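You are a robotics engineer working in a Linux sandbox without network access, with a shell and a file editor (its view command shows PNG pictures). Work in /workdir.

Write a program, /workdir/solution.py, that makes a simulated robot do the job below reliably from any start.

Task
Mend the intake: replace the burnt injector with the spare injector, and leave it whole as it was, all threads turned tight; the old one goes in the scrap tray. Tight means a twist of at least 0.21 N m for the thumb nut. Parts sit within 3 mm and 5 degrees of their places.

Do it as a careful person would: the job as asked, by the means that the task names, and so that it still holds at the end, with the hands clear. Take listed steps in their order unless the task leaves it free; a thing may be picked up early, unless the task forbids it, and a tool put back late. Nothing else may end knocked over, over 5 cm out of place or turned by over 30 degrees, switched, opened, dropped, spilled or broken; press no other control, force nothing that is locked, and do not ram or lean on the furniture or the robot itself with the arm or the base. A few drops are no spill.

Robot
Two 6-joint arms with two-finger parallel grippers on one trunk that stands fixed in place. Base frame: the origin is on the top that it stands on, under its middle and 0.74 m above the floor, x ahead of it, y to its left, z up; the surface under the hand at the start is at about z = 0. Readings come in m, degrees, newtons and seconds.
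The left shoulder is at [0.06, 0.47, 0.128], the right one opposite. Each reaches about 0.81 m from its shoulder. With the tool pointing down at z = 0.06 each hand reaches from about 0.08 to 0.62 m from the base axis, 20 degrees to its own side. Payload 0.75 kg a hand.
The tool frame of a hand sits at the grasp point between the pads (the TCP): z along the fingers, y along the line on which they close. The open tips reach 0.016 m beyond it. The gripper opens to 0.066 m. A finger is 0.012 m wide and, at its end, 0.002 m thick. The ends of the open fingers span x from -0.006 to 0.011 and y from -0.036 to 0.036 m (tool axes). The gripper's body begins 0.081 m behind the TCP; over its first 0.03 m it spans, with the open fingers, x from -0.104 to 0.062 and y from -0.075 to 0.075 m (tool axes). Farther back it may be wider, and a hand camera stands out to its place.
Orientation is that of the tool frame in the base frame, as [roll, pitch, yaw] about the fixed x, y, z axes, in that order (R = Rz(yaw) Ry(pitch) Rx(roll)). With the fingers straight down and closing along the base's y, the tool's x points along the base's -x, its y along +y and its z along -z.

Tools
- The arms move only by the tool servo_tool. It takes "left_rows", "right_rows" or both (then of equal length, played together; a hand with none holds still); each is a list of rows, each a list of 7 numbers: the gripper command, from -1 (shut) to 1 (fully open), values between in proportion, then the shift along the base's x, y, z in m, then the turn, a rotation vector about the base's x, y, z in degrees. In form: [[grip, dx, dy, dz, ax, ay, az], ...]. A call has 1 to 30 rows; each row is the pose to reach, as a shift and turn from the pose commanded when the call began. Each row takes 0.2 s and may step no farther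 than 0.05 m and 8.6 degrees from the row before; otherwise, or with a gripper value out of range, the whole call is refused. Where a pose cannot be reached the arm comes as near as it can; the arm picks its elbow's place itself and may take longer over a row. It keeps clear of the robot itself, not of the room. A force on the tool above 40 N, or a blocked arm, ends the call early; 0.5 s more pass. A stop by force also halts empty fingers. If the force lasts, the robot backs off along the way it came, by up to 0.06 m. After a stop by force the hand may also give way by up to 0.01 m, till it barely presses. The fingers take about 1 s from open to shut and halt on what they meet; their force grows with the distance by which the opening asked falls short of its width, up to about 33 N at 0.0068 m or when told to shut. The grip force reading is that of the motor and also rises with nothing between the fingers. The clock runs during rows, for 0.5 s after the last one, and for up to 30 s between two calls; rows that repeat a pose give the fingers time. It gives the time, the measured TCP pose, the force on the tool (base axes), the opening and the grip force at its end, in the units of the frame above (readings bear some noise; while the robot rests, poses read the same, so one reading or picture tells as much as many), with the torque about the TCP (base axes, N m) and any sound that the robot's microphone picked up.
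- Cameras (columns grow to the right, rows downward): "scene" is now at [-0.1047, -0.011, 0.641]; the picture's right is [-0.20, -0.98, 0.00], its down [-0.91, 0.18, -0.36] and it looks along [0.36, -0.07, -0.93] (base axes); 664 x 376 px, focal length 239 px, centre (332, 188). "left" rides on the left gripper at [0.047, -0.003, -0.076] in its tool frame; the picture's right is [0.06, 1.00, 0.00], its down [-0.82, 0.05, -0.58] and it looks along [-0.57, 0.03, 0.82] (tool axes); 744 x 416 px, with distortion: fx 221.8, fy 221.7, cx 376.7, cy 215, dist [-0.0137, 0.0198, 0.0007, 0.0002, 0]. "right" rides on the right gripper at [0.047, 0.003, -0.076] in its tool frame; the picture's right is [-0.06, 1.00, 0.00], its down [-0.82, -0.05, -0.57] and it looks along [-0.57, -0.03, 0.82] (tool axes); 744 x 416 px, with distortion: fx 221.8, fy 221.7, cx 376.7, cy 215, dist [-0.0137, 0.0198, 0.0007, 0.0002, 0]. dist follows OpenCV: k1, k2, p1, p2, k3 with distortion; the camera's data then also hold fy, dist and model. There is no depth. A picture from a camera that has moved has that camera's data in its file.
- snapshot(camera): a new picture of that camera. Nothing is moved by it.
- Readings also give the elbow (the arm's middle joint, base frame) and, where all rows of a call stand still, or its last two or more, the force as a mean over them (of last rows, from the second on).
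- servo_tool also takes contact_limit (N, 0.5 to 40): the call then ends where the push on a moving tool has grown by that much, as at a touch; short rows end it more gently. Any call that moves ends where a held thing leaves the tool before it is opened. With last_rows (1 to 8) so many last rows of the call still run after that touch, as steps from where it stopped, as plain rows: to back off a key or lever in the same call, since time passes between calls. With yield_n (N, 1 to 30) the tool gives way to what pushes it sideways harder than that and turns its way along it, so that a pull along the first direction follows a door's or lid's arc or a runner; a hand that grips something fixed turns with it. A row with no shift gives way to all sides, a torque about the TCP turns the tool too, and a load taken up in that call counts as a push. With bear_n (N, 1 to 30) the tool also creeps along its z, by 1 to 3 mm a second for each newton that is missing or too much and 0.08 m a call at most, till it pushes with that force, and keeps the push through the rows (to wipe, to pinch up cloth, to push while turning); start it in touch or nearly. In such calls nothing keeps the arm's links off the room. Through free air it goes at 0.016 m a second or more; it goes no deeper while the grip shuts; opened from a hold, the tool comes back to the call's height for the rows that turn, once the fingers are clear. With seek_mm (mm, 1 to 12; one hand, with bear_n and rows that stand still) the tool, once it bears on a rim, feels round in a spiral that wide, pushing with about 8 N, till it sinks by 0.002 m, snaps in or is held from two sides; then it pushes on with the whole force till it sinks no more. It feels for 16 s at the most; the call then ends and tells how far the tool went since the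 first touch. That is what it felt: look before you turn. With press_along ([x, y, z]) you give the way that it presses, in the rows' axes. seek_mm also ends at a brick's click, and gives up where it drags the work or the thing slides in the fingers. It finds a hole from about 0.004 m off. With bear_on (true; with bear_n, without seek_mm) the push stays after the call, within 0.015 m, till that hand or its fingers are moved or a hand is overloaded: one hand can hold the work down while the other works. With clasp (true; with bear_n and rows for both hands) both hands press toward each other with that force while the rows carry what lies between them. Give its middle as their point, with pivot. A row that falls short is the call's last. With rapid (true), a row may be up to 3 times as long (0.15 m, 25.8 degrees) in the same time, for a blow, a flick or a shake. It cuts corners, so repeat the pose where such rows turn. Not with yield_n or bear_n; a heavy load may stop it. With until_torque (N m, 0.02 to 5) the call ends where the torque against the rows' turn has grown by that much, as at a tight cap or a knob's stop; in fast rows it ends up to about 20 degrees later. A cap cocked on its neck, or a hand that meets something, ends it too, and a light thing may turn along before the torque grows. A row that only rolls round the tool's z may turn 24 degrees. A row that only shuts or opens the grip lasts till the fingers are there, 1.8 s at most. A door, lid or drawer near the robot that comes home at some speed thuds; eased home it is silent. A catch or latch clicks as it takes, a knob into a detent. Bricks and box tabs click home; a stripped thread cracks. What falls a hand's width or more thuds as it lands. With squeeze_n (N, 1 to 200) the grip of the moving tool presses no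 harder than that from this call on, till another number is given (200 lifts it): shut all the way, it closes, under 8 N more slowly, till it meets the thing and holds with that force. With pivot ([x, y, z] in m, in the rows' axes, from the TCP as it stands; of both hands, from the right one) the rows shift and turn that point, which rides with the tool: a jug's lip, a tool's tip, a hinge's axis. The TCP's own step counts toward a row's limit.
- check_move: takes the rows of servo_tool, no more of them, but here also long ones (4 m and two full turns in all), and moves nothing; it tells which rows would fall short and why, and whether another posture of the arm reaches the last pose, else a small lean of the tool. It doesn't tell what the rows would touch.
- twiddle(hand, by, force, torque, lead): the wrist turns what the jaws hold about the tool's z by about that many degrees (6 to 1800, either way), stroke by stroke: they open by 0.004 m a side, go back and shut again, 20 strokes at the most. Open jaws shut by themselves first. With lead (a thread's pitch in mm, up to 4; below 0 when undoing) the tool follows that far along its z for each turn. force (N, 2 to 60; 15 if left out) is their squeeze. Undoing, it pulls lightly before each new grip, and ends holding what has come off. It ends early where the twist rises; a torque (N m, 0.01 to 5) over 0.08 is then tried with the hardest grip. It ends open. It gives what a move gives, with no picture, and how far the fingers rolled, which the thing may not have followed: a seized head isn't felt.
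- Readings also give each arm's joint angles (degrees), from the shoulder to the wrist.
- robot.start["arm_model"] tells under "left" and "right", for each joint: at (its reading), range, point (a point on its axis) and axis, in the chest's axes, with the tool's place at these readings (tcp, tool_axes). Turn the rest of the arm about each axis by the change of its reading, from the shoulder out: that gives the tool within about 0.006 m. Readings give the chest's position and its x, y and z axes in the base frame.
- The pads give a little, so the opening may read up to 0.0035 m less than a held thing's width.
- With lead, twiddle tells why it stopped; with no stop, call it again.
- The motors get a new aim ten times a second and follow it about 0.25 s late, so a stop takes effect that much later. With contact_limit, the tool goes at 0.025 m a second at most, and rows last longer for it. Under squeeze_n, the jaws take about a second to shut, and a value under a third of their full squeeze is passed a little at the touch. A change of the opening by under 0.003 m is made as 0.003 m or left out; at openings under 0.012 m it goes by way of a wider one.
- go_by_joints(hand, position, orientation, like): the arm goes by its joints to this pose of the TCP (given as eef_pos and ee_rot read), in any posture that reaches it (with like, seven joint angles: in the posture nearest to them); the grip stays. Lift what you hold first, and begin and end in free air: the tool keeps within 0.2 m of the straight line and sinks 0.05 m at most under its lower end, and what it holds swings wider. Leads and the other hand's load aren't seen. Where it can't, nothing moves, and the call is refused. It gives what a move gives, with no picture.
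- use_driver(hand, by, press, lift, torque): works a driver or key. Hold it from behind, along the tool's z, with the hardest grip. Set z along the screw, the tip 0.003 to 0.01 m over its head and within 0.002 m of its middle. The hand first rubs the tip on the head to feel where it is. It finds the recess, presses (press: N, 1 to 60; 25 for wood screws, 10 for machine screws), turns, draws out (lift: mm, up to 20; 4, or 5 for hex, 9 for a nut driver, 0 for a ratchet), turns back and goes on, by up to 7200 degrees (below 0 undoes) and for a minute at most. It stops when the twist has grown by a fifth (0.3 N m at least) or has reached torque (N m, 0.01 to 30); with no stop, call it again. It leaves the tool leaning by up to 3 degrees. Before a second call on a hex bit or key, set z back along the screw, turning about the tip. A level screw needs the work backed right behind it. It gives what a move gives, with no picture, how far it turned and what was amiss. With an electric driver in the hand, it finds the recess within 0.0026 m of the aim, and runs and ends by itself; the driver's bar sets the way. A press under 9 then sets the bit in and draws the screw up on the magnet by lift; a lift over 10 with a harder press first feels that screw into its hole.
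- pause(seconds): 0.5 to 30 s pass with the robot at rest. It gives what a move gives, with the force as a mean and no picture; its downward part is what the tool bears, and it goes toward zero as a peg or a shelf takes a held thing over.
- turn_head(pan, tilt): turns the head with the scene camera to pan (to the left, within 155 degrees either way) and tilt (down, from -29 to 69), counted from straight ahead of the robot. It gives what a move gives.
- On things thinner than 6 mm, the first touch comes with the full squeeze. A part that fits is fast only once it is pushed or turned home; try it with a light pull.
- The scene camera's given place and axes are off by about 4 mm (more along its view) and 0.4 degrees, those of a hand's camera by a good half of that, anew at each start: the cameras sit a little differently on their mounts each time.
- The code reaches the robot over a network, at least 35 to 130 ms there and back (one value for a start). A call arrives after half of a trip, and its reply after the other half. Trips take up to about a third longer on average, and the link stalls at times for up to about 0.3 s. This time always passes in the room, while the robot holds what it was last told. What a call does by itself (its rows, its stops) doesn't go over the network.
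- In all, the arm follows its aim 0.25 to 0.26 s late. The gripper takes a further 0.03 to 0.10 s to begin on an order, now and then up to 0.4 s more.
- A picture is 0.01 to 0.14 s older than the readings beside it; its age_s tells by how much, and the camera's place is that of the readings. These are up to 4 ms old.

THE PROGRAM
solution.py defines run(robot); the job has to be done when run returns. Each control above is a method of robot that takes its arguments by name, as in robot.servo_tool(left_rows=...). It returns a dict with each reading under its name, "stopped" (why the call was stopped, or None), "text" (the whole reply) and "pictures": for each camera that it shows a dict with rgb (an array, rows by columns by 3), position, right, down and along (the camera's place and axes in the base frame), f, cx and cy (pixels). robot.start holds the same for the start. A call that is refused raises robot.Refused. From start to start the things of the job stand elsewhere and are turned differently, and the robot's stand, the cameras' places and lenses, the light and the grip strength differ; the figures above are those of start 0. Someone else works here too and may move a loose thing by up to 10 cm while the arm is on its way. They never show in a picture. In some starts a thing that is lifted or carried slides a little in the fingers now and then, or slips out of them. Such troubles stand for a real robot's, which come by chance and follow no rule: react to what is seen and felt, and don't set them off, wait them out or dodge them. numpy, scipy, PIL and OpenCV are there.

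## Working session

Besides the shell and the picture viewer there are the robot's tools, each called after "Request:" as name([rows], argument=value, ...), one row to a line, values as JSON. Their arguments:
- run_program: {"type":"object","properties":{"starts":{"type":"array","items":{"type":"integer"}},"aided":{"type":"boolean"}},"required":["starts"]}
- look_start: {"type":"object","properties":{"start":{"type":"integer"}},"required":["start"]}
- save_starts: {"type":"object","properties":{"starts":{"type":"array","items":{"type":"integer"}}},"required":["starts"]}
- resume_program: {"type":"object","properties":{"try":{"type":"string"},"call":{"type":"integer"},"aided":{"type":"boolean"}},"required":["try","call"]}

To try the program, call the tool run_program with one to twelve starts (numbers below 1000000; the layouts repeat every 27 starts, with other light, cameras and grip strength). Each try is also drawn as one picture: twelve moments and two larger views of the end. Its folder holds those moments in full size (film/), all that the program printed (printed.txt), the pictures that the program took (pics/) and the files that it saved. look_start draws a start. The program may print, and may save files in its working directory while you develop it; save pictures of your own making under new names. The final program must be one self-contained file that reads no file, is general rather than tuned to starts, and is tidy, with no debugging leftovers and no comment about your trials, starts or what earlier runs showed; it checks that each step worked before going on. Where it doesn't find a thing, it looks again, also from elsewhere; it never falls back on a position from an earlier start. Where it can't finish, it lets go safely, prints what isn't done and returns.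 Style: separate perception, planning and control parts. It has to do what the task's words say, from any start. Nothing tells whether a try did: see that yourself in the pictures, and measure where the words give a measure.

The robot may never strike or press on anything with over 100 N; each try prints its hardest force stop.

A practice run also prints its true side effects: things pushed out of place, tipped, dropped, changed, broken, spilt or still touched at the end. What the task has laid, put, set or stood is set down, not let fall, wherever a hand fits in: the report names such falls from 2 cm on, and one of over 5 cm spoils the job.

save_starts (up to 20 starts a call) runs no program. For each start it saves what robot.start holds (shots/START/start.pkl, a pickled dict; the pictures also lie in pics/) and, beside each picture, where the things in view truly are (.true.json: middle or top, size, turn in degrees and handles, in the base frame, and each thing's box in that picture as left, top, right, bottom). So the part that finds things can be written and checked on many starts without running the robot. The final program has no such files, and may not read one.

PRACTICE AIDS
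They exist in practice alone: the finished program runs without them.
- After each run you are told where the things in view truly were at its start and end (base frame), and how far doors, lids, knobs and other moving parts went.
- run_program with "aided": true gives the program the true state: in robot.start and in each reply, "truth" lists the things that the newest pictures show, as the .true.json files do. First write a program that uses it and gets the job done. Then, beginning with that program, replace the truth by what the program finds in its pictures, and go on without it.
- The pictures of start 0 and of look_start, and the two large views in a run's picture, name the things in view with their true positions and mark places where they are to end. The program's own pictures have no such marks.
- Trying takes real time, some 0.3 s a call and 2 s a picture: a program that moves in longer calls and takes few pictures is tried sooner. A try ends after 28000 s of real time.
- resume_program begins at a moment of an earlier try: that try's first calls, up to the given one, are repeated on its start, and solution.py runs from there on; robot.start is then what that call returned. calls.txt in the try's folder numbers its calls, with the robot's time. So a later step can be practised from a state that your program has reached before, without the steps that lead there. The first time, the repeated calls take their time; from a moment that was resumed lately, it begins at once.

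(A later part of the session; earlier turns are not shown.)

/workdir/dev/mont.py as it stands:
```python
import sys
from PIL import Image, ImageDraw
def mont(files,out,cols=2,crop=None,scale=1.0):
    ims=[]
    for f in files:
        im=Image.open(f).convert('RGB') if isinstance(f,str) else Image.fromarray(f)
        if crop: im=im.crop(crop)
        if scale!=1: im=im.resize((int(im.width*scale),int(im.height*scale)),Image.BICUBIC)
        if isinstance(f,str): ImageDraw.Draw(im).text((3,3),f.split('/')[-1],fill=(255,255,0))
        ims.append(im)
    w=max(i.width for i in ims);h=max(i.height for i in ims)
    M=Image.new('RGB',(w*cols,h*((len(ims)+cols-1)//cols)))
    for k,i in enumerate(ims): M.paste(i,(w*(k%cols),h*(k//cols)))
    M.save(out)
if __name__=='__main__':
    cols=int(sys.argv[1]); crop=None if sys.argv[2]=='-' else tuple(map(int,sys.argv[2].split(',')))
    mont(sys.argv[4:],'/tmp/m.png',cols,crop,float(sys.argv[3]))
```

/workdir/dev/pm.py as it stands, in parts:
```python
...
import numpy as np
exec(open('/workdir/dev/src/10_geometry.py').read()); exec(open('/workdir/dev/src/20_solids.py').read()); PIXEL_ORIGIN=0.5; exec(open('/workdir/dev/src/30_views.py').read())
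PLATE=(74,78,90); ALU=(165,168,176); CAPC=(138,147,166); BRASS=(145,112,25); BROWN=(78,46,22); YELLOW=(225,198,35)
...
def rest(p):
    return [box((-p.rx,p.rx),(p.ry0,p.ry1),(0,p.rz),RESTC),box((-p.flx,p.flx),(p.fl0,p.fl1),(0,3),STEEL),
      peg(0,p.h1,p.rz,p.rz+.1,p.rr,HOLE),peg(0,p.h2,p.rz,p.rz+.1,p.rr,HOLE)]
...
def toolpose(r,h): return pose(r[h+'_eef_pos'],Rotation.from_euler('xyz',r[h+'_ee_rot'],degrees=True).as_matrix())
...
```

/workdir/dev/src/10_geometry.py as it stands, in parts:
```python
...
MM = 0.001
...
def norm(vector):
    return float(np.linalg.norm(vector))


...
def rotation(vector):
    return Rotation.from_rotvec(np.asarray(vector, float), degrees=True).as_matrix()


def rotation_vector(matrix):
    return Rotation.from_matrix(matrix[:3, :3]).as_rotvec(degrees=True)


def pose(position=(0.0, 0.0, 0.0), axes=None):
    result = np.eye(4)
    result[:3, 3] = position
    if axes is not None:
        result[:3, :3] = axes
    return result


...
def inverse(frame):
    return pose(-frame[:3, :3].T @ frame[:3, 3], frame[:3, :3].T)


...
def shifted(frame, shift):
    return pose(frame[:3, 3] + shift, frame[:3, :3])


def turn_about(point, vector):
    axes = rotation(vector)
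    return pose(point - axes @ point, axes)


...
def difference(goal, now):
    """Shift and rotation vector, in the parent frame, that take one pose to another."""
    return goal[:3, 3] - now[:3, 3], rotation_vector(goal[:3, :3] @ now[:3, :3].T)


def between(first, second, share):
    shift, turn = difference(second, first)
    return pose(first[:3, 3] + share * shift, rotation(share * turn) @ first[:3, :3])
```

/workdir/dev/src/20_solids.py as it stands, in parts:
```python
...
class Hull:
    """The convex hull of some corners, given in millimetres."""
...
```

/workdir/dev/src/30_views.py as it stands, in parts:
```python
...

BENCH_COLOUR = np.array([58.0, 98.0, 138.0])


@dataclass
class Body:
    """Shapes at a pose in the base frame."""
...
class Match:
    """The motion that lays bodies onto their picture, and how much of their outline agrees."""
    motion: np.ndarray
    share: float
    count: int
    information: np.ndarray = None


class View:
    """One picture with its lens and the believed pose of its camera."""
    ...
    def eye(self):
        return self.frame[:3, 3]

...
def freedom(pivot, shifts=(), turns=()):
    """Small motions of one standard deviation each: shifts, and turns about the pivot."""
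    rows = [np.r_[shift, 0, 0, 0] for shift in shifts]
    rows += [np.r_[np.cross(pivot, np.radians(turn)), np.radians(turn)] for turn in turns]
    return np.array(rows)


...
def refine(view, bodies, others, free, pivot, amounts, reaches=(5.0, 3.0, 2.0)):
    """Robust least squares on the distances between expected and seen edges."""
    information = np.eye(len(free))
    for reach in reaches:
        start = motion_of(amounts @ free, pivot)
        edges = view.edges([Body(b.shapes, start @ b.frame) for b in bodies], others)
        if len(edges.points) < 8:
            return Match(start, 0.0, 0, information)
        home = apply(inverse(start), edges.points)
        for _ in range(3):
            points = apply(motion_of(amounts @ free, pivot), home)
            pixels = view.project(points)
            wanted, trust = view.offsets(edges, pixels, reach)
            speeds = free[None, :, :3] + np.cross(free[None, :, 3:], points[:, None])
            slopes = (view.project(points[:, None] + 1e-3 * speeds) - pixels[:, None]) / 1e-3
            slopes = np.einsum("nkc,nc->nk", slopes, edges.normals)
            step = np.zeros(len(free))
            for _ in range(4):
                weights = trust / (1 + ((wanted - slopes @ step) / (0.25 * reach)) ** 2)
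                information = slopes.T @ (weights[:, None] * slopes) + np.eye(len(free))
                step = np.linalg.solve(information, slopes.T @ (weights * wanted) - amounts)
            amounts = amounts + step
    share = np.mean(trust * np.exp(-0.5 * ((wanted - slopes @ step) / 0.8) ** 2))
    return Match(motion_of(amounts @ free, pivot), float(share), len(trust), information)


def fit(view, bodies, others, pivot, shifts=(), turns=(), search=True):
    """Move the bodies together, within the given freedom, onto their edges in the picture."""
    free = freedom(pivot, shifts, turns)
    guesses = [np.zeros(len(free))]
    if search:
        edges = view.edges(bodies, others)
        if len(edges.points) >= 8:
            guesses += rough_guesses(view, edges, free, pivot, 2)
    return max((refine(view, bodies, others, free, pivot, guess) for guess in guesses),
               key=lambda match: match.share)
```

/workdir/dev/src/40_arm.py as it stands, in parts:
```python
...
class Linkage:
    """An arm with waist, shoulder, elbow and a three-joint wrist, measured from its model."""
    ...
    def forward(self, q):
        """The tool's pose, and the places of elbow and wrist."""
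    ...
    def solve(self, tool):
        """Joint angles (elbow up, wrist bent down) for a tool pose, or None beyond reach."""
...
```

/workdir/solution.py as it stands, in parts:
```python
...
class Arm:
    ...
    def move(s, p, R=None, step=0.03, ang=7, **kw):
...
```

```bash
cd /workdir/dev; python3 - <<'EOF'
s=open('src/30_views.py').read()
s=s.replace('BENCH_COLOUR = np.array([58.0, 98.0, 138.0])','BENCH_COLOUR = np.array([58.0, 98.0, 138.0])\nPIXEL_ORIGIN = 0.5\nEDGE_WEIGHT = 0.4')
s=s.replace('''    count: int
    information: np.ndarray = None
''','''    count: int
    amounts: np.ndarray
    information: np.ndarray
''')
s=s.replace("return Match(start, 0.0, 0, information)","return Match(start, 0.0, 0, amounts, information)")
s=s.replace("float(share), len(trust), information)","float(share), len(trust), amounts, information)")
s=s.replace("weights = trust / (1","weights = EDGE_WEIGHT * trust / (1")
s=s.replace('''def fit(view, bodies, others, pivot, shifts=(), turns=(), search=True):
    """Move the bodies together, within the given freedom, onto their edges in the picture."""
    free = freedom(pivot, shifts, turns)
''','''def fit(view, bodies, others, pivot, free, search=True):
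    """Move the bodies together, within the given freedom, onto their edges in the picture."""
''')
open('src/30_views.py','w').write(s)
EOF
cat > src/25_things.py <<'EOF'


PLATE_GREY, ALLOY, CAP_GREY, REST_GREY = (74, 78, 90), (165, 168, 176), (138, 147, 166), (135, 147, 168)
BRASS, BROWN, YELLOW, STEEL = (145, 112, 25), (78, 46, 22), (225, 198, 35), (160, 164, 172)
BLACK, RED, BLUE, SHADE, FINGER_GREY = (16, 16, 19), (190, 24, 28), (40, 88, 128), (25, 28, 33), (27, 29, 34)

# The intake's frame stands on the bench under the injector, x toward the flange, y toward the rest.
INTAKE = [
    box((-60, 65), (-85, 75), (0, 12), PLATE_GREY, 4),
    box((-45.2, -19), (26, 66.2), (12, 12.3), RED),
    Rod((-28, 0, 42), (28.3, 0, 42), 22, ALLOY, 2.5),
    box((28.3, 33.4), (-29.3, 29.3), (16.4, 67.3), ALLOY),
    box((35.7, 48.2), (-33.2, 33.2), (12, 72), BLUE),
    Rod((-50, 0, 42), (-28, 0, 42), 25.3, BLACK, 2.5),
    Rod((-43.4, 0, 42), (-34, 0, 42), 26, STEEL, 2.5),
    peg(0, 0, 42, 89, 14.5, ALLOY),
    peg(0, -36, 12, 122, 8.2, ALLOY),
    box((-20, 20), (170.3, 271), (0, 20), REST_GREY),
    box((-20, 20), (154.8, 286.8), (0, 3), STEEL),
    peg(0, 190.6, 20, 20.1, 8.4, SHADE),
    peg(0, 250.6, 20, 20.1, 8.4, SHADE),
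]
NUT = [peg(0, 0, 0, 20.7, 7.7, BRASS), peg(0, 0, 20.7, 31, 14, BRASS)]
CAP = [peg(0, 0, 0, 24, 11, CAP_GREY), Rod((0, 0, 19.5), (0, 36, 19.5), 4, CAP_GREY),
       box((-9.8, 9.8), (-36, 0), (1, 7), CAP_GREY), peg(0, -36, 1, 7, 9.8, CAP_GREY)]


def injector(colour):
    plug = pose((0, 0, 39.4), rotation(24 * Y))
    return [peg(0, 0, 0, 18, 6.5, STEEL), peg(0, 0, 18, 56, 9.7, colour), peg(0, 0, 56, 68, 5.5, STEEL),
            box((-22.3, 0), (-6.2, 6.2), (-6, 6), colour, 1.6, plug)]


def finger(side):
    tip = [(x, side * y, 15.5) for x in (-2.2, 7.7) for y in (-0.1, 1.7)]
    root = [(x, side * y, -57) for x in (-26.3, 24.3) for y in (6.4, 27.9)]
    return [Hull(tip + root, FINGER_GREY, 1.2),
            Rod((18.8, side * 6.2, -51.1), (18.8, side * 23.7, -51.1), 9, FINGER_GREY, 0.9),
            box((-26, 20), (side * 6.5, side * 23), (-85, -57), FINGER_GREY, 99)]


FINGERS = {side: finger(side) for side in (-1, 1)}


def finger_bodies(tool, opening):
    return [Body(shapes, tool @ pose(side * opening / 2 * Y)) for side, shapes in FINGERS.items()]
EOF
cat > src/50_calib.py <<'EOF'


# ======================================================================================
# Perception, part 3: where a hand truly is
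# ======================================================================================

class HandEstimate:
    """A Kalman filter on what lies between an arm's readings and its true pose.

    Its state: six joint offsets (degrees), the arm's stand against the intake (x, y in mm and a
    turn), and a passing residue at the tool (shift in mm and turn) that fades as the arm moves.
    """

    LASTING = np.array([1.5, 1.2, 1.5, 3.0, 3.5, 2.0, 3.0, 3.0, 0.7])
    PASSING = np.array([1.2, 1.2, 1.2, 0.45, 0.45, 0.45])

    def __init__(self, linkage, centre):
        self.linkage, self.centre = linkage, centre
        self.state = np.zeros(15)
        self.covariance = np.diag(np.r_[self.LASTING, self.PASSING] ** 2)
        self.joints = None

    def tool(self, joints, state=None):
        state = self.state if state is None else state
        tool = self.linkage.forward(joints + state[:6])[0]
        tool = shifted(turn_about(self.centre, state[8] * Z), np.r_[state[6:8], 0] * MM) @ tool
        return pose(tool[:3, 3] + state[9:12] * MM, rotation(state[12:]) @ tool[:3, :3])

    def joints_for(self, tool):
        """The joint readings at which the hand is truly at that pose, or None beyond reach."""
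        state = self.state
        tool = pose(tool[:3, 3] - state[9:12] * MM, rotation(-state[12:]) @ tool[:3, :3])
        tool = inverse(shifted(turn_about(self.centre, state[8] * Z), np.r_[state[6:8], 0] * MM)) @ tool
        joints = self.linkage.solve(tool)
        return None if joints is None else joints - state[:6]

    def age(self, joints, least=0.15):
        """Let the residue fade by how far the arm has come since the last look."""
        moved = 99.0 if self.joints is None else norm((joints - self.joints) * [1, 1, 1, 1, 0.5, 0.2])
        kept = np.exp(-least - moved / 25.0)
        fade = np.r_[np.ones(9), np.full(6, kept)]
        self.state, self.joints = self.state * fade, joints
        self.covariance = self.covariance * np.outer(fade, fade)
        self.covariance[9:, 9:] += np.diag((1 - kept ** 2) * self.PASSING ** 2)

    def spread(self, joints, widen=1.0):
        """A root of the covariance, and for each of its columns how the room seems to move."""
        root = np.linalg.cholesky(self.covariance) * widen
        tool, rows = self.tool(joints), []
        for column in root.T:
            change = tool @ inverse(self.tool(joints, self.state + 0.01 * column))
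            rows.append(np.r_[change[:3, 3], np.radians(rotation_vector(change))] / 0.01)
        return root, np.array(rows)

    def absorb(self, root, match):
        self.state = self.state + root @ match.amounts
        self.covariance = root @ np.linalg.inv(match.information) @ root.T + 1e-6 * np.eye(15)
EOF
cat > src/60_control.py <<'EOF'


# ======================================================================================
# Control: one arm with its hand and camera
# ======================================================================================

FULL_OPENING = 0.066


class Arm:
    """Moves an arm to true poses, allowing for the dead band of its joints."""

    DEAD_BAND = np.array([0.27, 0.55, 0.5, 0.25, 0.25, 0.4])

    def __init__(self, robot, hand, centre):
        self.robot, self.hand, self.reading = robot, hand, robot.start
        self.linkage = Linkage(robot.start["arm_model"][hand], np.array(robot.start["chest position"]))
        self.estimate = HandEstimate(self.linkage, centre)
        self.band = self.DEAD_BAND.copy()
        self.lag = np.zeros(6)
        self.grip = 1.0
        self.mount = None
        self.held = None

    def read(self, name):
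        return np.array(self.reading[f"{self.hand}_{name}"], float)

    @property
    def read_pose(self):
        return pose(self.read("eef_pos"), Rotation.from_euler("xyz", self.read("ee_rot"), degrees=True).as_matrix())

    @property
    def joints(self):
        solved = self.linkage.solve(self.read_pose)
        return self.read("joint angles")[MOVING_JOINTS] if solved is None else solved

    @property
    def tool(self):
        return self.estimate.tool(self.joints)

    @property
    def opening(self):
        return float(self.read("opening"))

    def send(self, aims, **options):
        """Play joint aims as rows; the joints' lag behind the last aim is kept."""
        start = self.linkage.forward(self.joints + self.lag)[0]
        rows = [[self.grip, *np.concatenate(difference(self.linkage.forward(aim)[0], start)).tolist()]
                for aim in aims]
        self.reading = self.robot.servo_tool(**{f"{self.hand}_rows": rows}, **options)
        self.lag = np.zeros(6) if self.reading["stopped"] else aims[-1] - self.joints
        return self.reading["stopped"]

    def rows_between(self, aims, step, turn):
        """The aims with others between them, so that no row is longer than wanted."""
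        rows, last = [], self.joints + self.lag
        for aim in aims:
            shift, twist = difference(self.linkage.forward(aim)[0], self.linkage.forward(last)[0])
            count = int(np.ceil(max(norm(shift) / step, norm(twist) / turn, np.abs(aim - last).max() / 15, 1e-3)))
            rows += [last + (aim - last) * (k + 1) / count for k in range(count)]
            last = aim
        return rows

    def follow(self, path, step=0.03, turn=7.0, free=True, load=0.0, **options):
        """Go through joint readings, each joint aimed past its goal by its dead band."""
        before, lead = self.joints, np.clip(self.lag, -self.band, self.band)
        first_lead, aims, last = lead, [], before
        for joints in path:
            lead = np.clip(lead + (joints - last) * self.band / 0.04, -self.band, self.band)
            aims.append(joints + lead + load)
            last = joints
        rows = self.rows_between(aims, step, turn)
        for k in range(0, len(rows), 29):
            if self.send(rows[k:k + 29], **options):
                return self.reading["stopped"]
        if free:
            reversal = (lead - first_lead) / self.band
            small = (np.abs(reversal) > 1.5) & (np.abs(path[-1] - before) < 3.0)
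            shortfall = np.clip((path[-1] - self.joints) * np.sign(reversal), -0.3, 0.3)
            self.band = np.clip(self.band + 0.3 * small * shortfall, 0.4 * self.DEAD_BAND, 2.5 * self.DEAD_BAND)
            self.lag = lead
        return None

    def line(self, goal, step=0.01, **options):
        start = self.tool
        shift, turn = difference(goal, start)
        count = int(np.ceil(max(norm(shift) / step, norm(turn) / 6.0, 1)))
        path = [self.estimate.joints_for(between(start, goal, (k + 1) / count)) for k in range(count)]
        return self.follow(path, step=max(1.6 * step, 0.012), **options)

    def settle(self, goal, within=0.6 * MM, tilt=0.5, tries=5):
        for _ in range(tries):
            shift, turn = difference(goal, self.tool)
            if norm(shift * [1, 1, 0.4]) < within and norm(turn) < tilt:
                return True
            self.line(goal)
        return False

    def jaws(self, opening, **options):
        self.grip = float(np.clip(2 * opening / FULL_OPENING - 1, -1, 1))
        self.send([self.joints + self.lag], **options)

    def picture(self):
        view = View(self.robot.snapshot(camera=self.hand)["pictures"][self.hand])
        if self.mount is None:
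            free = freedom(view.eye, 2 * MM * np.eye(3), 0.2 * np.eye(3))
            match = fit(view, finger_bodies(self.read_pose, self.opening), [], view.eye, free)
            self.mount = inverse(self.read_pose) @ inverse(match.motion) @ view.frame
        view.frame = self.tool @ self.mount
        return view

    def look(self, landmarks, others=()):
        self.estimate.age(self.joints)
        view = self.picture()
        others = [*others, *finger_bodies(self.tool, self.opening)]
        if self.held:
            others.append(Body(self.held.shapes, self.tool @ self.held.frame))
        root, free = self.estimate.spread(self.joints)
        match = fit(view, landmarks, others, view.eye, free)
        before = self.tool
        if match.share > 0.35:
            self.estimate.absorb(root, match)
        view.frame = self.tool @ self.mount
        print('look', round(match.share, 2), match.count, np.round(difference(self.tool, before)[0] * 1000, 1), np.round(difference(self.tool, before)[1], 1))
        return view
EOF
cat > dbg.py <<'EOF'


import pickle
np.set_printoptions(suppress=True, linewidth=200, precision=1)
LOG = []
def keep(arm, view, tag):
    LOG.append(dict(tag=tag, rgb=view.rgb, frame=view.frame, focal=view.focal, centre=view.centre, lens=view.lens, tool=arm.tool, opening=arm.opening))
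    pickle.dump(LOG, open('log.pkl', 'wb'))
def show(arm, tag, goal=None):
    r = arm.reading
    extra = [l for l in r['text'].split('\n') if l.split(':')[0].split('_')[0].split(' ')[0] not in ('left', 'right', 'chest', 'head', 'time')]
    e = '' if goal is None else 'err %s %s' % (difference(arm.tool, goal)[0] * 1000, difference(arm.tool, goal)[1])
    print(tag, 't', r['time_s'], arm.tool[:3, 3] * 1000, e, 'F', arm.read('wrist_force'), 'Tz', arm.read('torque')[2], 'op', round(arm.opening * 1000, 1), arm.read('finger_force'), 'lag', arm.lag, r['stopped'] or '', extra or '')
def down(yaw): return rotation([0, 0, yaw]) @ np.diag([-1., 1, -1])
EOF
cat > e5.py <<'EOF'
def run(robot):
    F=pose((.12,.05,0)); a=Arm(robot,'left',F[:3,3])
    intake=Body(INTAKE,F); nut=Body(NUT,F@pose((0,-.036,.128))); cap=Body(CAP,F@pose((0,0,.121))); old=Body(injector(BROWN),F@pose((0,0,.066)))
    a.picture()
    def at(p,yaw): return F@pose(p,down(yaw))
    def look(L,tag): keep(a,a.look(L),tag)
    L=[intake,nut,cap,old]
    a.line(at((0,0,.26),-45),.03); look(L,'high')
    g=at((0,-.036,.19),-45); a.line(g); look(L,'n0'); a.settle(g); show(a,'hover',g); look(L,'n1'); a.jaws(.044)
    g=at((0,-.036,.160),-45); a.line(g,.006); show(a,'down',g); look(L,'n2'); a.settle(g); show(a,'down',g)
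    a.reading=robot.twiddle(hand='left',by=-90,force=30,torque=1.0,lead=-1.0); show(a,'tw'); look(L,'tw')
    for k in range(4):
        a.reading=robot.twiddle(hand='left',by=-540,force=30,lead=-1.0); show(a,'tw'); look([intake,cap,old],'tw')
        print([t for t in a.reading.get('truth',[]) if 'nut' in t['name']])
        if a.opening<.03: break
    print(a.reading['text'])
EOF
cat > b.sh <<'EOF'
cd /workdir/dev; cat src/[1-6]*.py dbg.py $1 > ../solution.py; python3 -c "import ast;ast.parse(open('../solution.py').read())"
EOF
sh b.sh e5.py
```

```text
(no output)
```

Request:
run_program(starts=[4], aided=true)

```text
start 4: the program ran to its end; ended at 227 s after 26 calls; force stops 0; side effects: intake nut is still touched; picture: runs/008_start4/film.png
truly, at the start (base frame, m): spare injector middle [0.188, 0.178, 0.034], turned -153.0 degrees; fuel cap middle [0.12, 0.045, 0.133], turned -90.0 degrees; thumb nut middle [0.12, 0.014, 0.143], turned -90.0 degrees; burnt injector middle [0.113, 0.05, 0.1], turned -90.0 degrees; intake scrap top [0.179, -0.149, 0.004], turned -74.0 degrees; injector change leaflet middle [0.43, 0.01, 0.133], turned -106.0 degrees
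truly, at the end (base frame, m): spare injector middle [0.188, 0.178, 0.034], turned -153.0 degrees; fuel cap middle [0.12, 0.045, 0.133], turned -90.0 degrees; thumb nut middle [0.12, 0.014, 0.144], turned 136.0 degrees; burnt injector middle [0.113, 0.05, 0.1], turned -90.0 degrees; intake scrap top [0.179, -0.149, 0.004], turned -74.0 degrees; scrap tray middle [0.179, -0.149, 0.023], turned -74.0 degrees; injector change leaflet middle [0.43, 0.01, 0.133], turned -106.0 degrees
 570 [-0.2 -0.2  0. ] [-0.1 -0.  -0. ]
down t 12.9 [120.2  15.5 160.6] err [0.2 1.5 0.6] [ 0.   0.  -0.1] F [-1.5 -0.8  2. ] Tz 0.06 op 44.0 0.0 lag [-0.3  0.6  0.5  0.1 -0.1 -0.4]  
look 0.61 563 [-0.4 -0.3  0.3] [ 0.   0.  -0.1]
down t 17.7 [121.   13.8 159.5] err [ 1.  -0.2 -0.5] [-0.2 -0.2  0.4] F [ 1.8 -8.3  0.8] Tz -0.04 op 44.0 0.1 lag [ 0.  -0.6  0.3 -0.1 -0.1  0.4]  
tw t 24.9 [120.1  15.2 160. ]  F [ 0.6 -5.8  0.4] Tz -0.05 op 41.2 0.1 lag [ 0.  -0.6  0.3 -0.1 -0.1  0.4]  ['fingers rolled: -90.0', 'strokes: 2']
look 0.6 500 [-0.1 -0.8 -0.8] [-0.4 -0.1 -0. ]
tw t 97.6 [119.9  12.7 164.2]  F [-1.5  2.9 -0.7] Tz -0.05 op 66.0 0.1 lag [ 0.  -0.6  0.3 -0.1 -0.1  0.4]  ['fingers rolled: -54.0', 'strokes: 3']
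look 0.57 805 [0.4 0.2 0.2] [-0.3  0.1 -0.1]
[{'name': 'thumb nut', 'centre': [0.12, 0.014, 0.144], 'size': [0.028, 0.028, 0.031], 'yaw': 53.0, 'tilt': 0, 'foot_top_z': [0.128, 0.159]}]
tw t 170.8 [121.3  12.2 172.7]  F [ 0.4 -3.8  1.3] Tz -0.06 op 65.6 0.0 lag [ 0.  -0.6  0.3 -0.1 -0.1  0.4]  ['fingers rolled: -75.0', 'strokes: 3']
look 0.59 816 [-0.  -0.1  0.2] [-0.1 -0.  -0. ]
[{'name': 'thumb nut', 'centre': [0.12, 0.014, 0.144], 'size': [0.028, 0.028, 0.031], 'yaw': 129.0, 'tilt': 0, 'foot_top_z': [0.129, 0.16]}]
tw t 227.2 [127.   12.3 177.3]  F [ 2.1 -3.2  4. ] Tz 0.0 op 0.0 26.1 lag [ 0.  -0.6  0.3 -0.1 -0.1  0.4] the grip shut on nothing ['fingers rolled: -1.0', 'strokes: 1', 'stopped: the grip shut on nothing']
look 0.66 454 [ 0.2 -0.1 -0.5] [-0.1 -0.2  0. ]
[{'name': 'thumb nut', 'centre': [0.12, 0.014, 0.144], 'size': [0.028, 0.028, 0.031], 'yaw': 136.0, 'tilt': 0, 'foot_top_z': [0.129, 0.16]}]
time_s: 227.2
left_eef_pos: [0.1264, 0.0065, 0.1736]
left_ee_rot: [-177.7, -1.3, -87.7]
left_wrist_force: [2.1, -3.2, 4.0]
left_mean force: [1.32, -2.92, 4.24]
left_torque: [0.05, 0.07, 0.0]
left_opening: 0.0
left_finger_force: 26.1
left_joint angles: [82.8, 21.0, 0.0, 71.6, -2.2, 85.8, 175.2]
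left_elbow: [0.0809, 0.308, 0.387]
right_eef_pos: [0.3011, -0.4705, 0.3243]
right_ee_rot: [-180.0, -0.7, -179.9]
right_wrist_force: [-0.7, -0.4, 0.6]
right_mean force: [0.08, 0.13, -0.15]
right_torque: [-0.01, 0.02, -0.01]
right_opening: 0.066
right_finger_force: 0.0
right_joint angles: [-0.1, -19.0, 0.0, 91.0, 0.0, 108.8, -0.3]
right_elbow: [0.0179, -0.4699, 0.431]
chest position: [0.0, 0.0, 0.1281]
chest axes: [[1.0, 0.0, 0.0], [0.0, 1.0, 0.0], [0.0, 0.0, 1.0]]
head pan, tilt: [-6.8, 58.7]
fingers rolled: -1.0
strokes: 1
stopped: the grip shut on nothing
```

```bash
cd /workdir/runs/008_start4; head -8 printed.txt | cut -c1-220; cat > /workdir/dev/sheet.py <<'EOF'
import sys,pickle,numpy as np,cv2
sys.path.insert(0,'/workdir/dev')
from mont import mont
def sheet(run,idx=None,crop=(250,20,510,240),scale=1.5,cols=5):
    L=pickle.load(open(run+'/log.pkl','rb')); ims=[]
    print(list(enumerate(l['tag'] for l in L)))
    for i in (idx or range(len(L))):
        im=L[i]['rgb'][crop[1]:crop[3],crop[0]:crop[2]]
        im=cv2.resize(im,None,fx=scale,fy=scale,interpolation=cv2.INTER_CUBIC)
        cv2.putText(im,'%d %s'%(i,L[i]['tag']),(3,12),0,.45,(255,255,0),1); ims.append(im)
    mont(ims,'/tmp/m.png',min(cols,len(ims)))
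if __name__=='__main__':
    import glob
    run=glob.glob('/workdir/runs/%s_*'%sys.argv[1].zfill(3))[0]
    kw=eval('dict(%s)'%(sys.argv[2] if len(sys.argv)>2 else '')); sheet(run,**kw)
EOF
python3 /workdir/dev/sheet.py 8 'idx=[3,4,5,6,7],scale=1.4'; cd film; ls; python3 -c "
import sys,glob; sys.path.insert(0,'/workdir/dev')
from mont import mont
from PIL import Image
f=sorted(glob.glob('*.png')); print(Image.open(f[0]).size)
mont(f[2:],'/tmp/a.png',5,(150,40,480,300),1.1)"
```

```text
look 0.69 670 [0.8 7.5 3.9] [0.6 3.3 1.1]
look 0.65 572 [-1.7 -0.7  0.1] [-0.2  0.  -0.3]
hover t 9.5 [119.5  14.3 189.6] err [-0.5  0.3 -0.4] [ 0.2 -0.1  0.2] F [ 0.1 -6.7  1.4] Tz -0.06 op 66.0 0.1 lag [-0.2 -0.6  0.2 -0.   0.2  0.4]  
look 0.66 570 [-0.2 -0.2  0. ] [-0.1 -0.  -0. ]
down t 12.9 [120.2  15.5 160.6] err [0.2 1.5 0.6] [ 0.   0.  -0.1] F [-1.5 -0.8  2. ] Tz 0.06 op 44.0 0.0 lag [-0.3  0.6  0.5  0.1 -0.1 -0.4]  
look 0.61 563 [-0.4 -0.3  0.3] [ 0.   0.  -0.1]
down t 17.7 [121.   13.8 159.5] err [ 1.  -0.2 -0.5] [-0.2 -0.2  0.4] F [ 1.8 -8.3  0.8] Tz -0.04 op 44.0 0.1 lag [ 0.  -0.6  0.3 -0.1 -0.1  0.4]  
tw t 24.9 [120.1  15.2 160. ]  F [ 0.6 -5.8  0.4] Tz -0.05 op 41.2 0.1 lag [ 0.  -0.6  0.3 -0.1 -0.1  0.4]  ['fingers rolled: -90.0', 'strokes: 2']
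[(0, 'high'), (1, 'n0'), (2, 'n1'), (3, 'n2'), (4, 'tw'), (5, 'tw'), (6, 'tw'), (7, 'tw')]
00_0s.png
01_6s.png
02_6s.png
03_11s.png
04_17s.png
05_25s.png
06_25s.png
07_98s.png
08_171s.png
09_227s.png
10_227s.png
11_227s.png
(640, 400)
```

View /tmp/m.png

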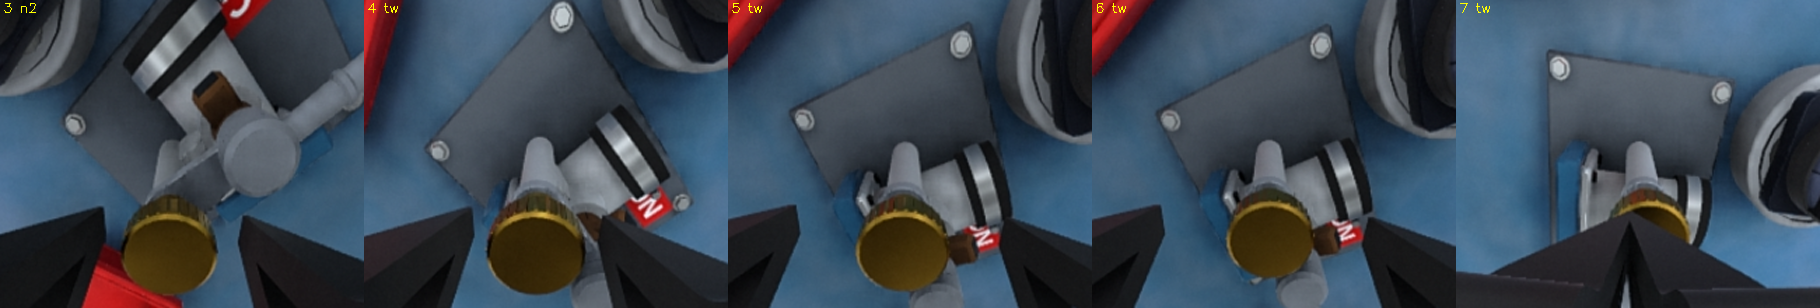

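View /tmp/a.png

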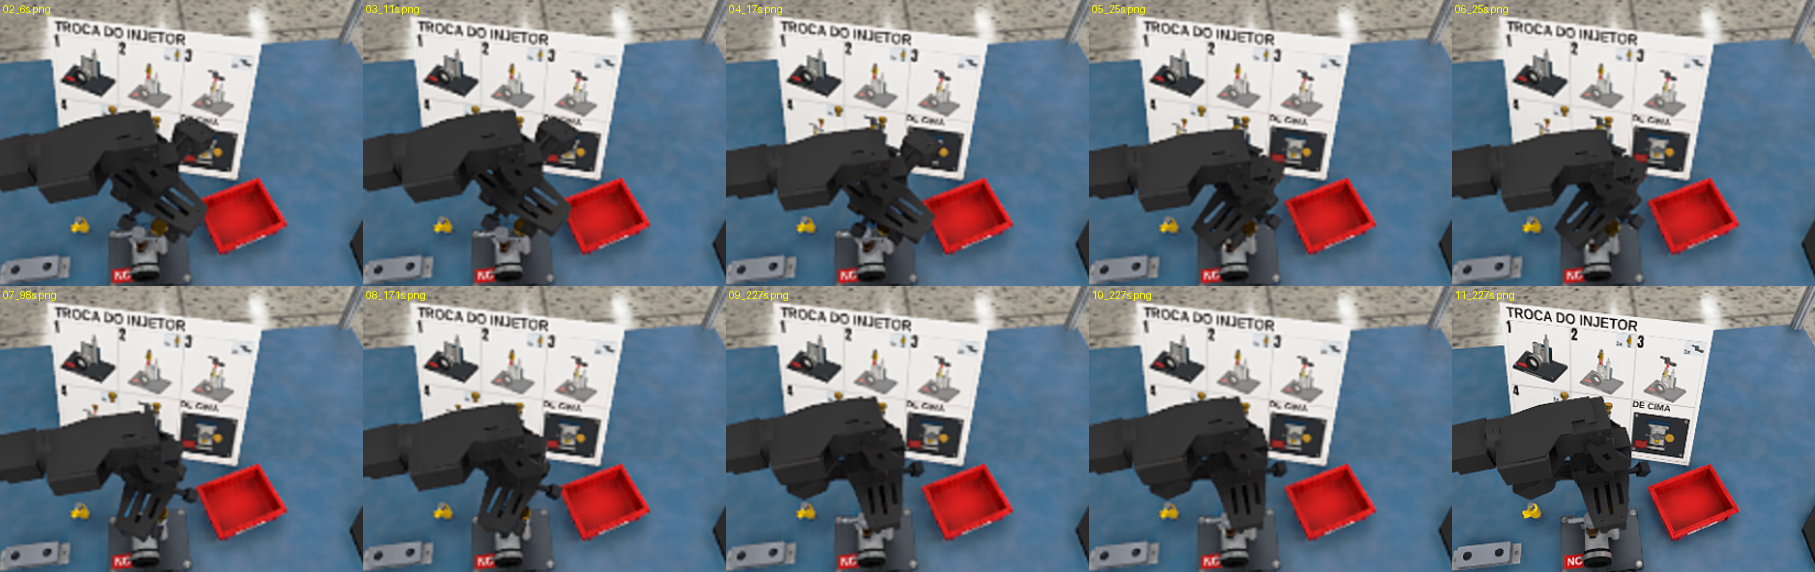

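```bash
cd /workdir/dev; cat > e6.py <<'EOF'
def run(robot):
    F=pose((.12,.05,0)); a=Arm(robot,'left',F[:3,3])
    intake=Body(INTAKE,F); nut=Body(NUT,F@pose((0,-.036,.128))); cap=Body(CAP,F@pose((0,0,.121))); old=Body(injector(BROWN),F@pose((0,0,.066)))
    a.picture()
    def at(p,yaw): return F@pose(p,down(yaw))
    def look(L,tag): keep(a,a.look(L),tag)
    def tr(n): return [(t['centre'],t['yaw'],t['tilt']) for t in a.reading.get('truth',[]) if n in t['name']]
    L=[intake,nut,cap,old]
    a.line(at((0,0,.26),-45),.03); look(L,'high')
    cur=a.read_pose
    for z in (0.2,0.06):
      for yaw in (0,-45,-90,-135,-180):
        rows=[[1,*np.concatenate(difference(pose((0.16,0.1,z),down(yaw)),cur))]]+[[1,*np.concatenate(difference(pose((0.16-.005*k,0,z),down(yaw)),cur))] for k in range(28)]
        print(z,yaw,robot.check_move(left_rows=np.array(rows).tolist())['text'][:220])
    g=at((0,-.036,.19),-120); a.line(g); look(L,'n0'); a.settle(g); look(L,'n1'); a.jaws(.04)
    g=at((0,-.036,.162),-120); a.line(g,.006); a.settle(g); show(a,'down',g)
    for k in range(14):
        a.jaws(0); show(a,'shut',g) if k==0 else None
        q=a.joints
        if k==0:
            for s in range(8):
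                a.follow([q+[0,0,0,0,0,1.5*(s+1)]],free=False); print(a.joints[5]-q[5],a.lag[5],a.read('torque')[2],tr('nut'))
        a.follow([q+[0,0,0,0,0,120]],turn=8,free=False); z0=a.tool[2,3]; show(a,'turned')
        a.line(shifted(a.tool,.006*Z),free=False); rise=a.tool[2,3]-z0; print(k,'rise',round(rise*1000,1),a.read('wrist_force'),tr('nut'))
        if rise>.004: break
        a.line(shifted(a.tool,-rise*Z))
        a.jaws(.038); g=shifted(g,.0004*Z); a.follow([a.estimate.joints_for(g)],turn=8); a.settle(g,1*MM,1,2)
    a.held=Body(NUT,inverse(a.tool)@shifted(nut.frame,(.004+rise)*Z))
    look([intake,cap,old],'off')
    a.line(shifted(a.tool,.03*Z)); show(a,'up'); look([intake,cap,old],'up'); print(tr('nut'))
EOF
sh b.sh e6.py
```

```text
(no output)
```

Request:
run_program(starts=[4], aided=true)

```text
start 4: the program ran to its end; ended at 192 s after 139 calls; force stops 0; side effects: none; picture: runs/009_start4/film.png
truly, at the start (base frame, m): spare injector middle [0.188, 0.178, 0.034], turned -153.0 degrees; fuel cap middle [0.12, 0.045, 0.133], turned -90.0 degrees; thumb nut middle [0.12, 0.014, 0.143], turned -90.0 degrees; burnt injector middle [0.113, 0.05, 0.1], turned -90.0 degrees; intake scrap top [0.179, -0.149, 0.004], turned -74.0 degrees; injector change leaflet middle [0.43, 0.01, 0.133], turned -106.0 degrees
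truly, at the end (base frame, m): spare injector middle [0.188, 0.178, 0.034], turned -153.0 degrees; fuel cap middle [0.12, 0.045, 0.133], turned -90.0 degrees; thumb nut middle [0.12, 0.014, 0.148], turned 164.0 degrees; burnt injector middle [0.113, 0.05, 0.1], turned -90.0 degrees; intake scrap top [0.179, -0.149, 0.004], turned -74.0 degrees; scrap tray middle [0.179, -0.149, 0.023], turned -74.0 degrees; injector change leaflet middle [0.43, 0.01, 0.133], turned -106.0 degrees
.1  2.3  1.7 -3.3 -0.1]  
1 rise 0.9 [ -0.3   8.5 -16.6] [([0.12, 0.014, 0.144], 151.0, 0)]
turned t 53.7 [121.1  14.6 163.8]  F [ 0.4  3.9 -4.8] Tz -0.13 op 26.9 33.3 lag [-0.2 -1.7  2.3  1.5 -2.7 -0. ]  
2 rise 0.6 [ -0.4   5.1 -13.9] [([0.12, 0.014, 0.144], -89.0, 0)]
turned t 66.1 [122.7  14.3 165.8]  F [ 1.3 11.4 -0.2] Tz -0.11 op 26.9 32.6 lag [ 0.2 -1.1  2.1  1.4 -3.4  0. ]  
3 rise 0.6 [  0.5   6.9 -17.6] [([0.12, 0.014, 0.145], 32.0, 0)]
turned t 78.1 [120.9  14.3 163.8]  F [ 2.3  1.9 -4.1] Tz -0.1 op 26.9 32.7 lag [-0.3 -2.   2.5  1.7 -2.8  0. ]  
4 rise 0.4 [ -1.2   7.1 -15.5] [([0.12, 0.014, 0.145], 152.0, 0)]
turned t 90.1 [120.3  14.3 164.3]  F [ 1.1 -0.5 -1.9] Tz -0.12 op 26.9 32.7 lag [-0.3 -2.   2.5  1.5 -2.7  0.2]  
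5 rise 0.6 [ -0.8   6.1 -15.5] [([0.12, 0.014, 0.145], -88.0, 0)]
turned t 101.6 [121.2  14.2 165.7]  F [ 0.9  2.3 -2.9] Tz -0.16 op 26.9 32.8 lag [-0.3 -2.1  2.7  1.7 -2.9 -0.3]  
6 rise 0.5 [ -1.3   7.7 -15.5] [([0.12, 0.014, 0.146], 32.0, 0)]
turned t 113.3 [119.7  14.3 165.8]  F [ 0.5  1.6 -5.2] Tz -0.14 op 26.8 33.0 lag [-0.3 -1.9  2.4  1.3 -2.3 -0. ]  
7 rise 0.9 [  0.4   6.7 -15.1] [([0.12, 0.014, 0.146], 154.0, 0)]
turned t 124.8 [120.6  14.3 165.9]  F [ 1.1 -0.8 -1.6] Tz -0.09 op 26.8 32.7 lag [-0.4 -1.8  2.2  1.6 -2.2 -0.5]  
8 rise 0.6 [ -1.3   8.2 -15.1] [([0.12, 0.014, 0.146], -85.0, 0)]
turned t 136.7 [120.3  14.2 166.3]  F [ 0.4  0.2 -4.1] Tz -0.12 op 26.7 32.5 lag [-0.3 -1.9  2.4  1.5 -2.5 -0.3]  
9 rise 0.8 [ -1.3   7.1 -15. ] [([0.12, 0.014, 0.147], 36.0, 0)]
turned t 148.6 [120.5  14.3 167.2]  F [ 0.9  0.6 -3.8] Tz -0.09 op 26.6 32.9 lag [-0.3 -1.8  2.3  1.3 -2.3 -0.2]  
10 rise 0.5 [ -0.4   7.1 -15.2] [([0.12, 0.014, 0.147], 158.0, 0)]
turned t 160.2 [121.1  14.2 167.4]  F [ 0.9  2.5 -2.4] Tz -0.11 op 26.4 33.3 lag [-0.3 -1.8  2.3  1.7 -2.5 -0. ]  
11 rise 0.5 [ -1.1   8.1 -14.2] [([0.12, 0.014, 0.148], -80.0, 0)]
turned t 171.8 [120.6  14.2 167.2]  F [ 1.5  3.7 -3. ] Tz -0.08 op 26.4 33.0 lag [-0.3 -2.   2.6  1.6 -2.8  0. ]  
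12 rise 0.6 [ -1.    8.1 -14.7] [([0.12, 0.014, 0.148], 42.0, 0)]
turned t 183.4 [120.7  14.1 168.1]  F [ 1.6  2.2 -1.6] Tz -0.09 op 26.3 32.8 lag [-0.5 -1.9  2.4  1.8 -2.8 -0.4]  
13 rise 0.6 [ -0.7   7.7 -14.4] [([0.12, 0.014, 0.148], 163.0, 0)]
look 0.57 468 [ 0.2 -0.1  0.2] [ 0.   0.1 -0. ]
up t 192.2 [119.6  12.4 199.5]  F [ 0.   3.  -2.2] Tz -0.03 op 37.9 0.1 lag [ 0.3 -0.1 -0.6 -0.2  0.1 -0.1]  
look 0.61 493 [ 0.1  0.5 -1.7] [-0.2 -0.1 -0. ]
[([0.12, 0.014, 0.148], 164.0, 0)]
```

```bash
cd /workdir/runs; cat $(ls -d */ | tail -1)printed.txt | cut -c1-240
```

```text
look 0.69 684 [-0.3  6.4  3.2] [0.6 3.3 0.8]
0.2 0 every row is in reach
0.2 -45 every row is in reach
0.2 -90 left hand would fall short: row 29 (row 29: the arm would meet the robot's body; short by 0.006 m and 0.0 degrees; no clear posture reaches the last pose from here; it does with the tool turned by [0.0, 15.0, 0.0] degree
0.2 -135 every row is in reach
0.2 -180 left hand would fall short: row 24, 25, 26, 27, 28, 29 (row 24: the arm would meet the robot's body; short by 0.005 m and 0.0 degrees; no clear posture reaches the last pose from here; it does with the tool turned by [0.
0.06 0 left hand would fall short: row 22, 23, 24, 25, 26, 27, 28, 29 (row 22: the arm would meet the robot's body; short by 0.006 m and 0.0 degrees; no clear posture reaches the last pose from here)
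0.06 -45 left hand would fall short: row 21, 22, 23, 24, 25, 26, 27, 28, 29 (row 21: the arm would meet the robot's body; short by 0.004 m and 0.0 degrees; no clear posture reaches the last pose from here)
0.06 -90 left hand would fall short: row 18, 19, 20, 21, 22, 23, 24, 25, 26, 27, 28, 29 (row 18: the arm would meet the robot's body; short by 0.004 m and 0.0 degrees; no clear posture reaches the last pose from here)
0.06 -135 left hand would fall short: row 21, 22, 23, 24, 25, 26, 27, 28, 29 (row 21: the arm would meet the robot's body; short by 0.007 m and 0.0 degrees; no clear posture reaches the last pose from here)
0.06 -180 left hand would fall short: row 15, 16, 17, 18, 19, 20, 21, 22, 23, 24, 25, 26, 27, 28, 29 (row 15: the arm would meet the robot's body; short by 0.007 m and 0.0 degrees; no clear posture reaches the last pose from here)
look 0.65 548 [0.3 0.5 0.6] [ 0.1 -0.3  0.2]
look 0.65 545 [-0.1 -0.1  0.1] [ 0.   0.  -0.1]
down t 18.4 [118.8  12.9 163. ] err [-1.2 -1.1  1. ] [-0.2  0.1  0. ] F [-2.   3.5 -1.9] Tz 0.08 op 40.0 0.0 lag [-0.2  0.  -0.5  0.2 -0.1  0. ]  
shut t 19.5 [118.8  12.1 164. ] err [-1.2 -1.9  2. ] [-0.4  0.1  0. ] F [-1.3  5.3  0.3] Tz 0.08 op 26.8 33.0 lag [-0.2 -0.  -0.3  0.2 -0.2  0. ]  
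0.6834939702433331 1.0392157894409522 -0.38 [([0.12, 0.014, 0.143], -89.0, 0)]
2.0641585269320046 1.1585512327522807 -0.4 [([0.12, 0.014, 0.143], -88.0, 0)]
3.6725664276492793 1.050143332035006 -0.29 [([0.12, 0.014, 0.143], -86.0, 0)]
5.520783202198238 0.7019265574860469 -0.24 [([0.12, 0.014, 0.143], -85.0, 0)]
6.917744874002246 0.8049648856820397 -0.28 [([0.12, 0.014, 0.143], -83.0, 0)]
8.758352269540726 0.4643574901435592 -0.21 [([0.12, 0.014, 0.143], -81.0, 0)]
9.843099209409651 0.8796105502746343 -0.21 [([0.12, 0.014, 0.143], -80.0, 0)]
11.536877863180752 0.685831896503533 -0.16 [([0.12, 0.014, 0.143], -79.0, 0)]
turned t 29.0 [123.4  14.1 164.2]  F [ 0.6 10.1  0. ] Tz -0.09 op 26.9 33.2 lag [-0.  -1.   2.   1.5 -3.3 -0. ]  
0 rise 0.6 [ -0.7   5.  -17.1] [([0.12, 0.014, 0.144], 30.0, 0)]
turned t 41.8 [121.6  14.  163.4]  F [ 0.6 10.2 -0.1] Tz -0.14 op 26.9 32.8 lag [-0.1 -1.1  2.3  1.7 -3.3 -0.1]  
1 rise 0.9 [ -0.3   8.5 -16.6] [([0.12, 0.014, 0.144], 151.0, 0)]
turned t 53.7 [121.1  14.6 163.8]  F [ 0.4  3.9 -4.8] Tz -0.13 op 26.9 33.3 lag [-0.2 -1.7  2.3  1.5 -2.7 -0. ]  
2 rise 0.6 [ -0.4   5.1 -13.9] [([0.12, 0.014, 0.144], -89.0, 0)]
turned t 66.1 [122.7  14.3 165.8]  F [ 1.3 11.4 -0.2] Tz -0.11 op 26.9 32.6 lag [ 0.2 -1.1  2.1  1.4 -3.4  0. ]  
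3 rise 0.6 [  0.5   6.9 -17.6] [([0.12, 0.014, 0.145], 32.0, 0)]
turned t 78.1 [120.9  14.3 163.8]  F [ 2.3  1.9 -4.1] Tz -0.1 op 26.9 32.7 lag [-0.3 -2.   2.5  1.7 -2.8  0. ]  
4 rise 0.4 [ -1.2   7.1 -15.5] [([0.12, 0.014, 0.145], 152.0, 0)]
turned t 90.1 [120.3  14.3 164.3]  F [ 1.1 -0.5 -1.9] Tz -0.12 op 26.9 32.7 lag [-0.3 -2.   2.5  1.5 -2.7  0.2]  
5 rise 0.6 [ -0.8   6.1 -15.5] [([0.12, 0.014, 0.145], -88.0, 0)]
turned t 101.6 [121.2  14.2 165.7]  F [ 0.9  2.3 -2.9] Tz -0.16 op 26.9 32.8 lag [-0.3 -2.1  2.7  1.7 -2.9 -0.3]  
6 rise 0.5 [ -1.3   7.7 -15.5] [([0.12, 0.014, 0.146], 32.0, 0)]
turned t 113.3 [119.7  14.3 165.8]  F [ 0.5  1.6 -5.2] Tz -0.14 op 26.8 33.0 lag [-0.3 -1.9  2.4  1.3 -2.3 -0. ]  
7 rise 0.9 [  0.4   6.7 -15.1] [([0.12, 0.014, 0.146], 154.0, 0)]
turned t 124.8 [120.6  14.3 165.9]  F [ 1.1 -0.8 -1.6] Tz -0.09 op 26.8 32.7 lag [-0.4 -1.8  2.2  1.6 -2.2 -0.5]  
8 rise 0.6 [ -1.3   8.2 -15.1] [([0.12, 0.014, 0.146], -85.0, 0)]
turned t 136.7 [120.3  14.2 166.3]  F [ 0.4  0.2 -4.1] Tz -0.12 op 26.7 32.5 lag [-0.3 -1.9  2.4  1.5 -2.5 -0.3]  
9 rise 0.8 [ -1.3   7.1 -15. ] [([0.12, 0.014, 0.147], 36.0, 0)]
turned t 148.6 [120.5  14.3 167.2]  F [ 0.9  0.6 -3.8] Tz -0.09 op 26.6 32.9 lag [-0.3 -1.8  2.3  1.3 -2.3 -0.2]  
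10 rise 0.5 [ -0.4   7.1 -15.2] [([0.12, 0.014, 0.147], 158.0, 0)]
turned t 160.2 [121.1  14.2 167.4]  F [ 0.9  2.5 -2.4] Tz -0.11 op 26.4 33.3 lag [-0.3 -1.8  2.3  1.7 -2.5 -0. ]  
11 rise 0.5 [ -1.1   8.1 -14.2] [([0.12, 0.014, 0.148], -80.0, 0)]
turned t 171.8 [120.6  14.2 167.2]  F [ 1.5  3.7 -3. ] Tz -0.08 op 26.4 33.0 lag [-0.3 -2.   2.6  1.6 -2.8  0. ]  
12 rise 0.6 [ -1.    8.1 -14.7] [([0.12, 0.014, 0.148], 42.0, 0)]
turned t 183.4 [120.7  14.1 168.1]  F [ 1.6  2.2 -1.6] Tz -0.09 op 26.3 32.8 lag [-0.5 -1.9  2.4  1.8 -2.8 -0.4]  
13 rise 0.6 [ -0.7   7.7 -14.4] [([0.12, 0.014, 0.148], 163.0, 0)]
look 0.57 468 [ 0.2 -0.1  0.2] [ 0.   0.1 -0. ]
up t 192.2 [119.6  12.4 199.5]  F [ 0.   3.  -2.2] Tz -0.03 op 37.9 0.1 lag [ 0.3 -0.1 -0.6 -0.2  0.1 -0.1]  
look 0.61 493 [ 0.1  0.5 -1.7] [-0.2 -0.1 -0. ]
[([0.12, 0.014, 0.148], 164.0, 0)]
```

```bash
cd /workdir/dev; cat > t6.py <<'EOF'
from pm import *
import pickle
from scipy.optimize import least_squares
np.set_printoptions(suppress=True,linewidth=200,precision=2)
s=pickle.load(open('../shots/4/start.pkl','rb')); K=Linkage(s['arm_model']['left'],np.array(s['chest position']))
D=pickle.load(open('../runs/007_start58/d.pkl','rb'))
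def jac(q):
    T=K.forward(q)[0]; return np.array([np.r_[difference(K.forward(q+1e-3*e)[0],T)[0],np.radians(difference(K.forward(q+1e-3*e)[0],T)[1])]/np.radians(1e-3) for e in np.eye(6)]).T
R=[(K.solve(toolpose(r,'left')),pose(cp,cR),np.array(r['left_wrist_force']),np.array(r['left_torque'])) for tag,cp,cR,r in D]
Js=[jac(r[0]) for r in R]
def lags(z): return np.array([K.solve(shifted(c,z[:3]*MM)@pose(axes=rotation(z[3:6])))-q for q,c,_,_ in R])
for mode in ('pinv3','full'):
  def res(z):
    E=lags(z); out=[]
    for e,J,r in zip(E,Js,R):
        tau=z[6:12]*np.radians(e)+z[12:18]
        F=np.linalg.pinv(J[:3].T)@tau if mode=='pinv3' else np.linalg.solve(J.T,tau)[:3]
        out+=list(-F-r[2])
    return np.r_[out,z[:6]*.05,z[12:18]*.3,(z[6:12]-[43,265,227,10,37,10])*.002]
  r=least_squares(res,np.r_[np.zeros(6),43,265,227,10,37,10,np.zeros(6)],loss='soft_l1'); print(mode,r.x,np.median(abs(r.fun)))
E=lags(r.x); print(np.percentile(E,[5,25,50,75,95],axis=0))
print(np.polyfit(E[:,5],[r[3][2] for r in R],1))
EOF
python3 t6.py
```

```text
pinv3 [ -5.32   0.43   6.88   1.73  -1.41   0.02  17.26  60.23 210.52  -7.3  170.86  10.    -0.27  -2.97   4.05   0.39  -3.98   0.  ] 0.7191412775322773
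full [ -7.82   5.35   3.51   0.53   1.18   1.52   5.34  68.44  61.2   44.87 -28.18   6.93   0.48   0.72  -0.08  -0.18   0.47  -0.35] 0.5769453306637813
[[ 0.   -1.6  -0.8   0.11  0.73 -1.83]
 [ 0.28 -1.05 -0.45  0.86  0.92 -1.39]
 [ 0.46 -0.53  0.15  1.02  1.1  -1.22]
 [ 0.58 -0.31  0.48  1.03  1.26 -1.05]
 [ 0.99 -0.04  0.76  1.24  1.52 -0.59]]
[-0.08 -0.1 ]
```

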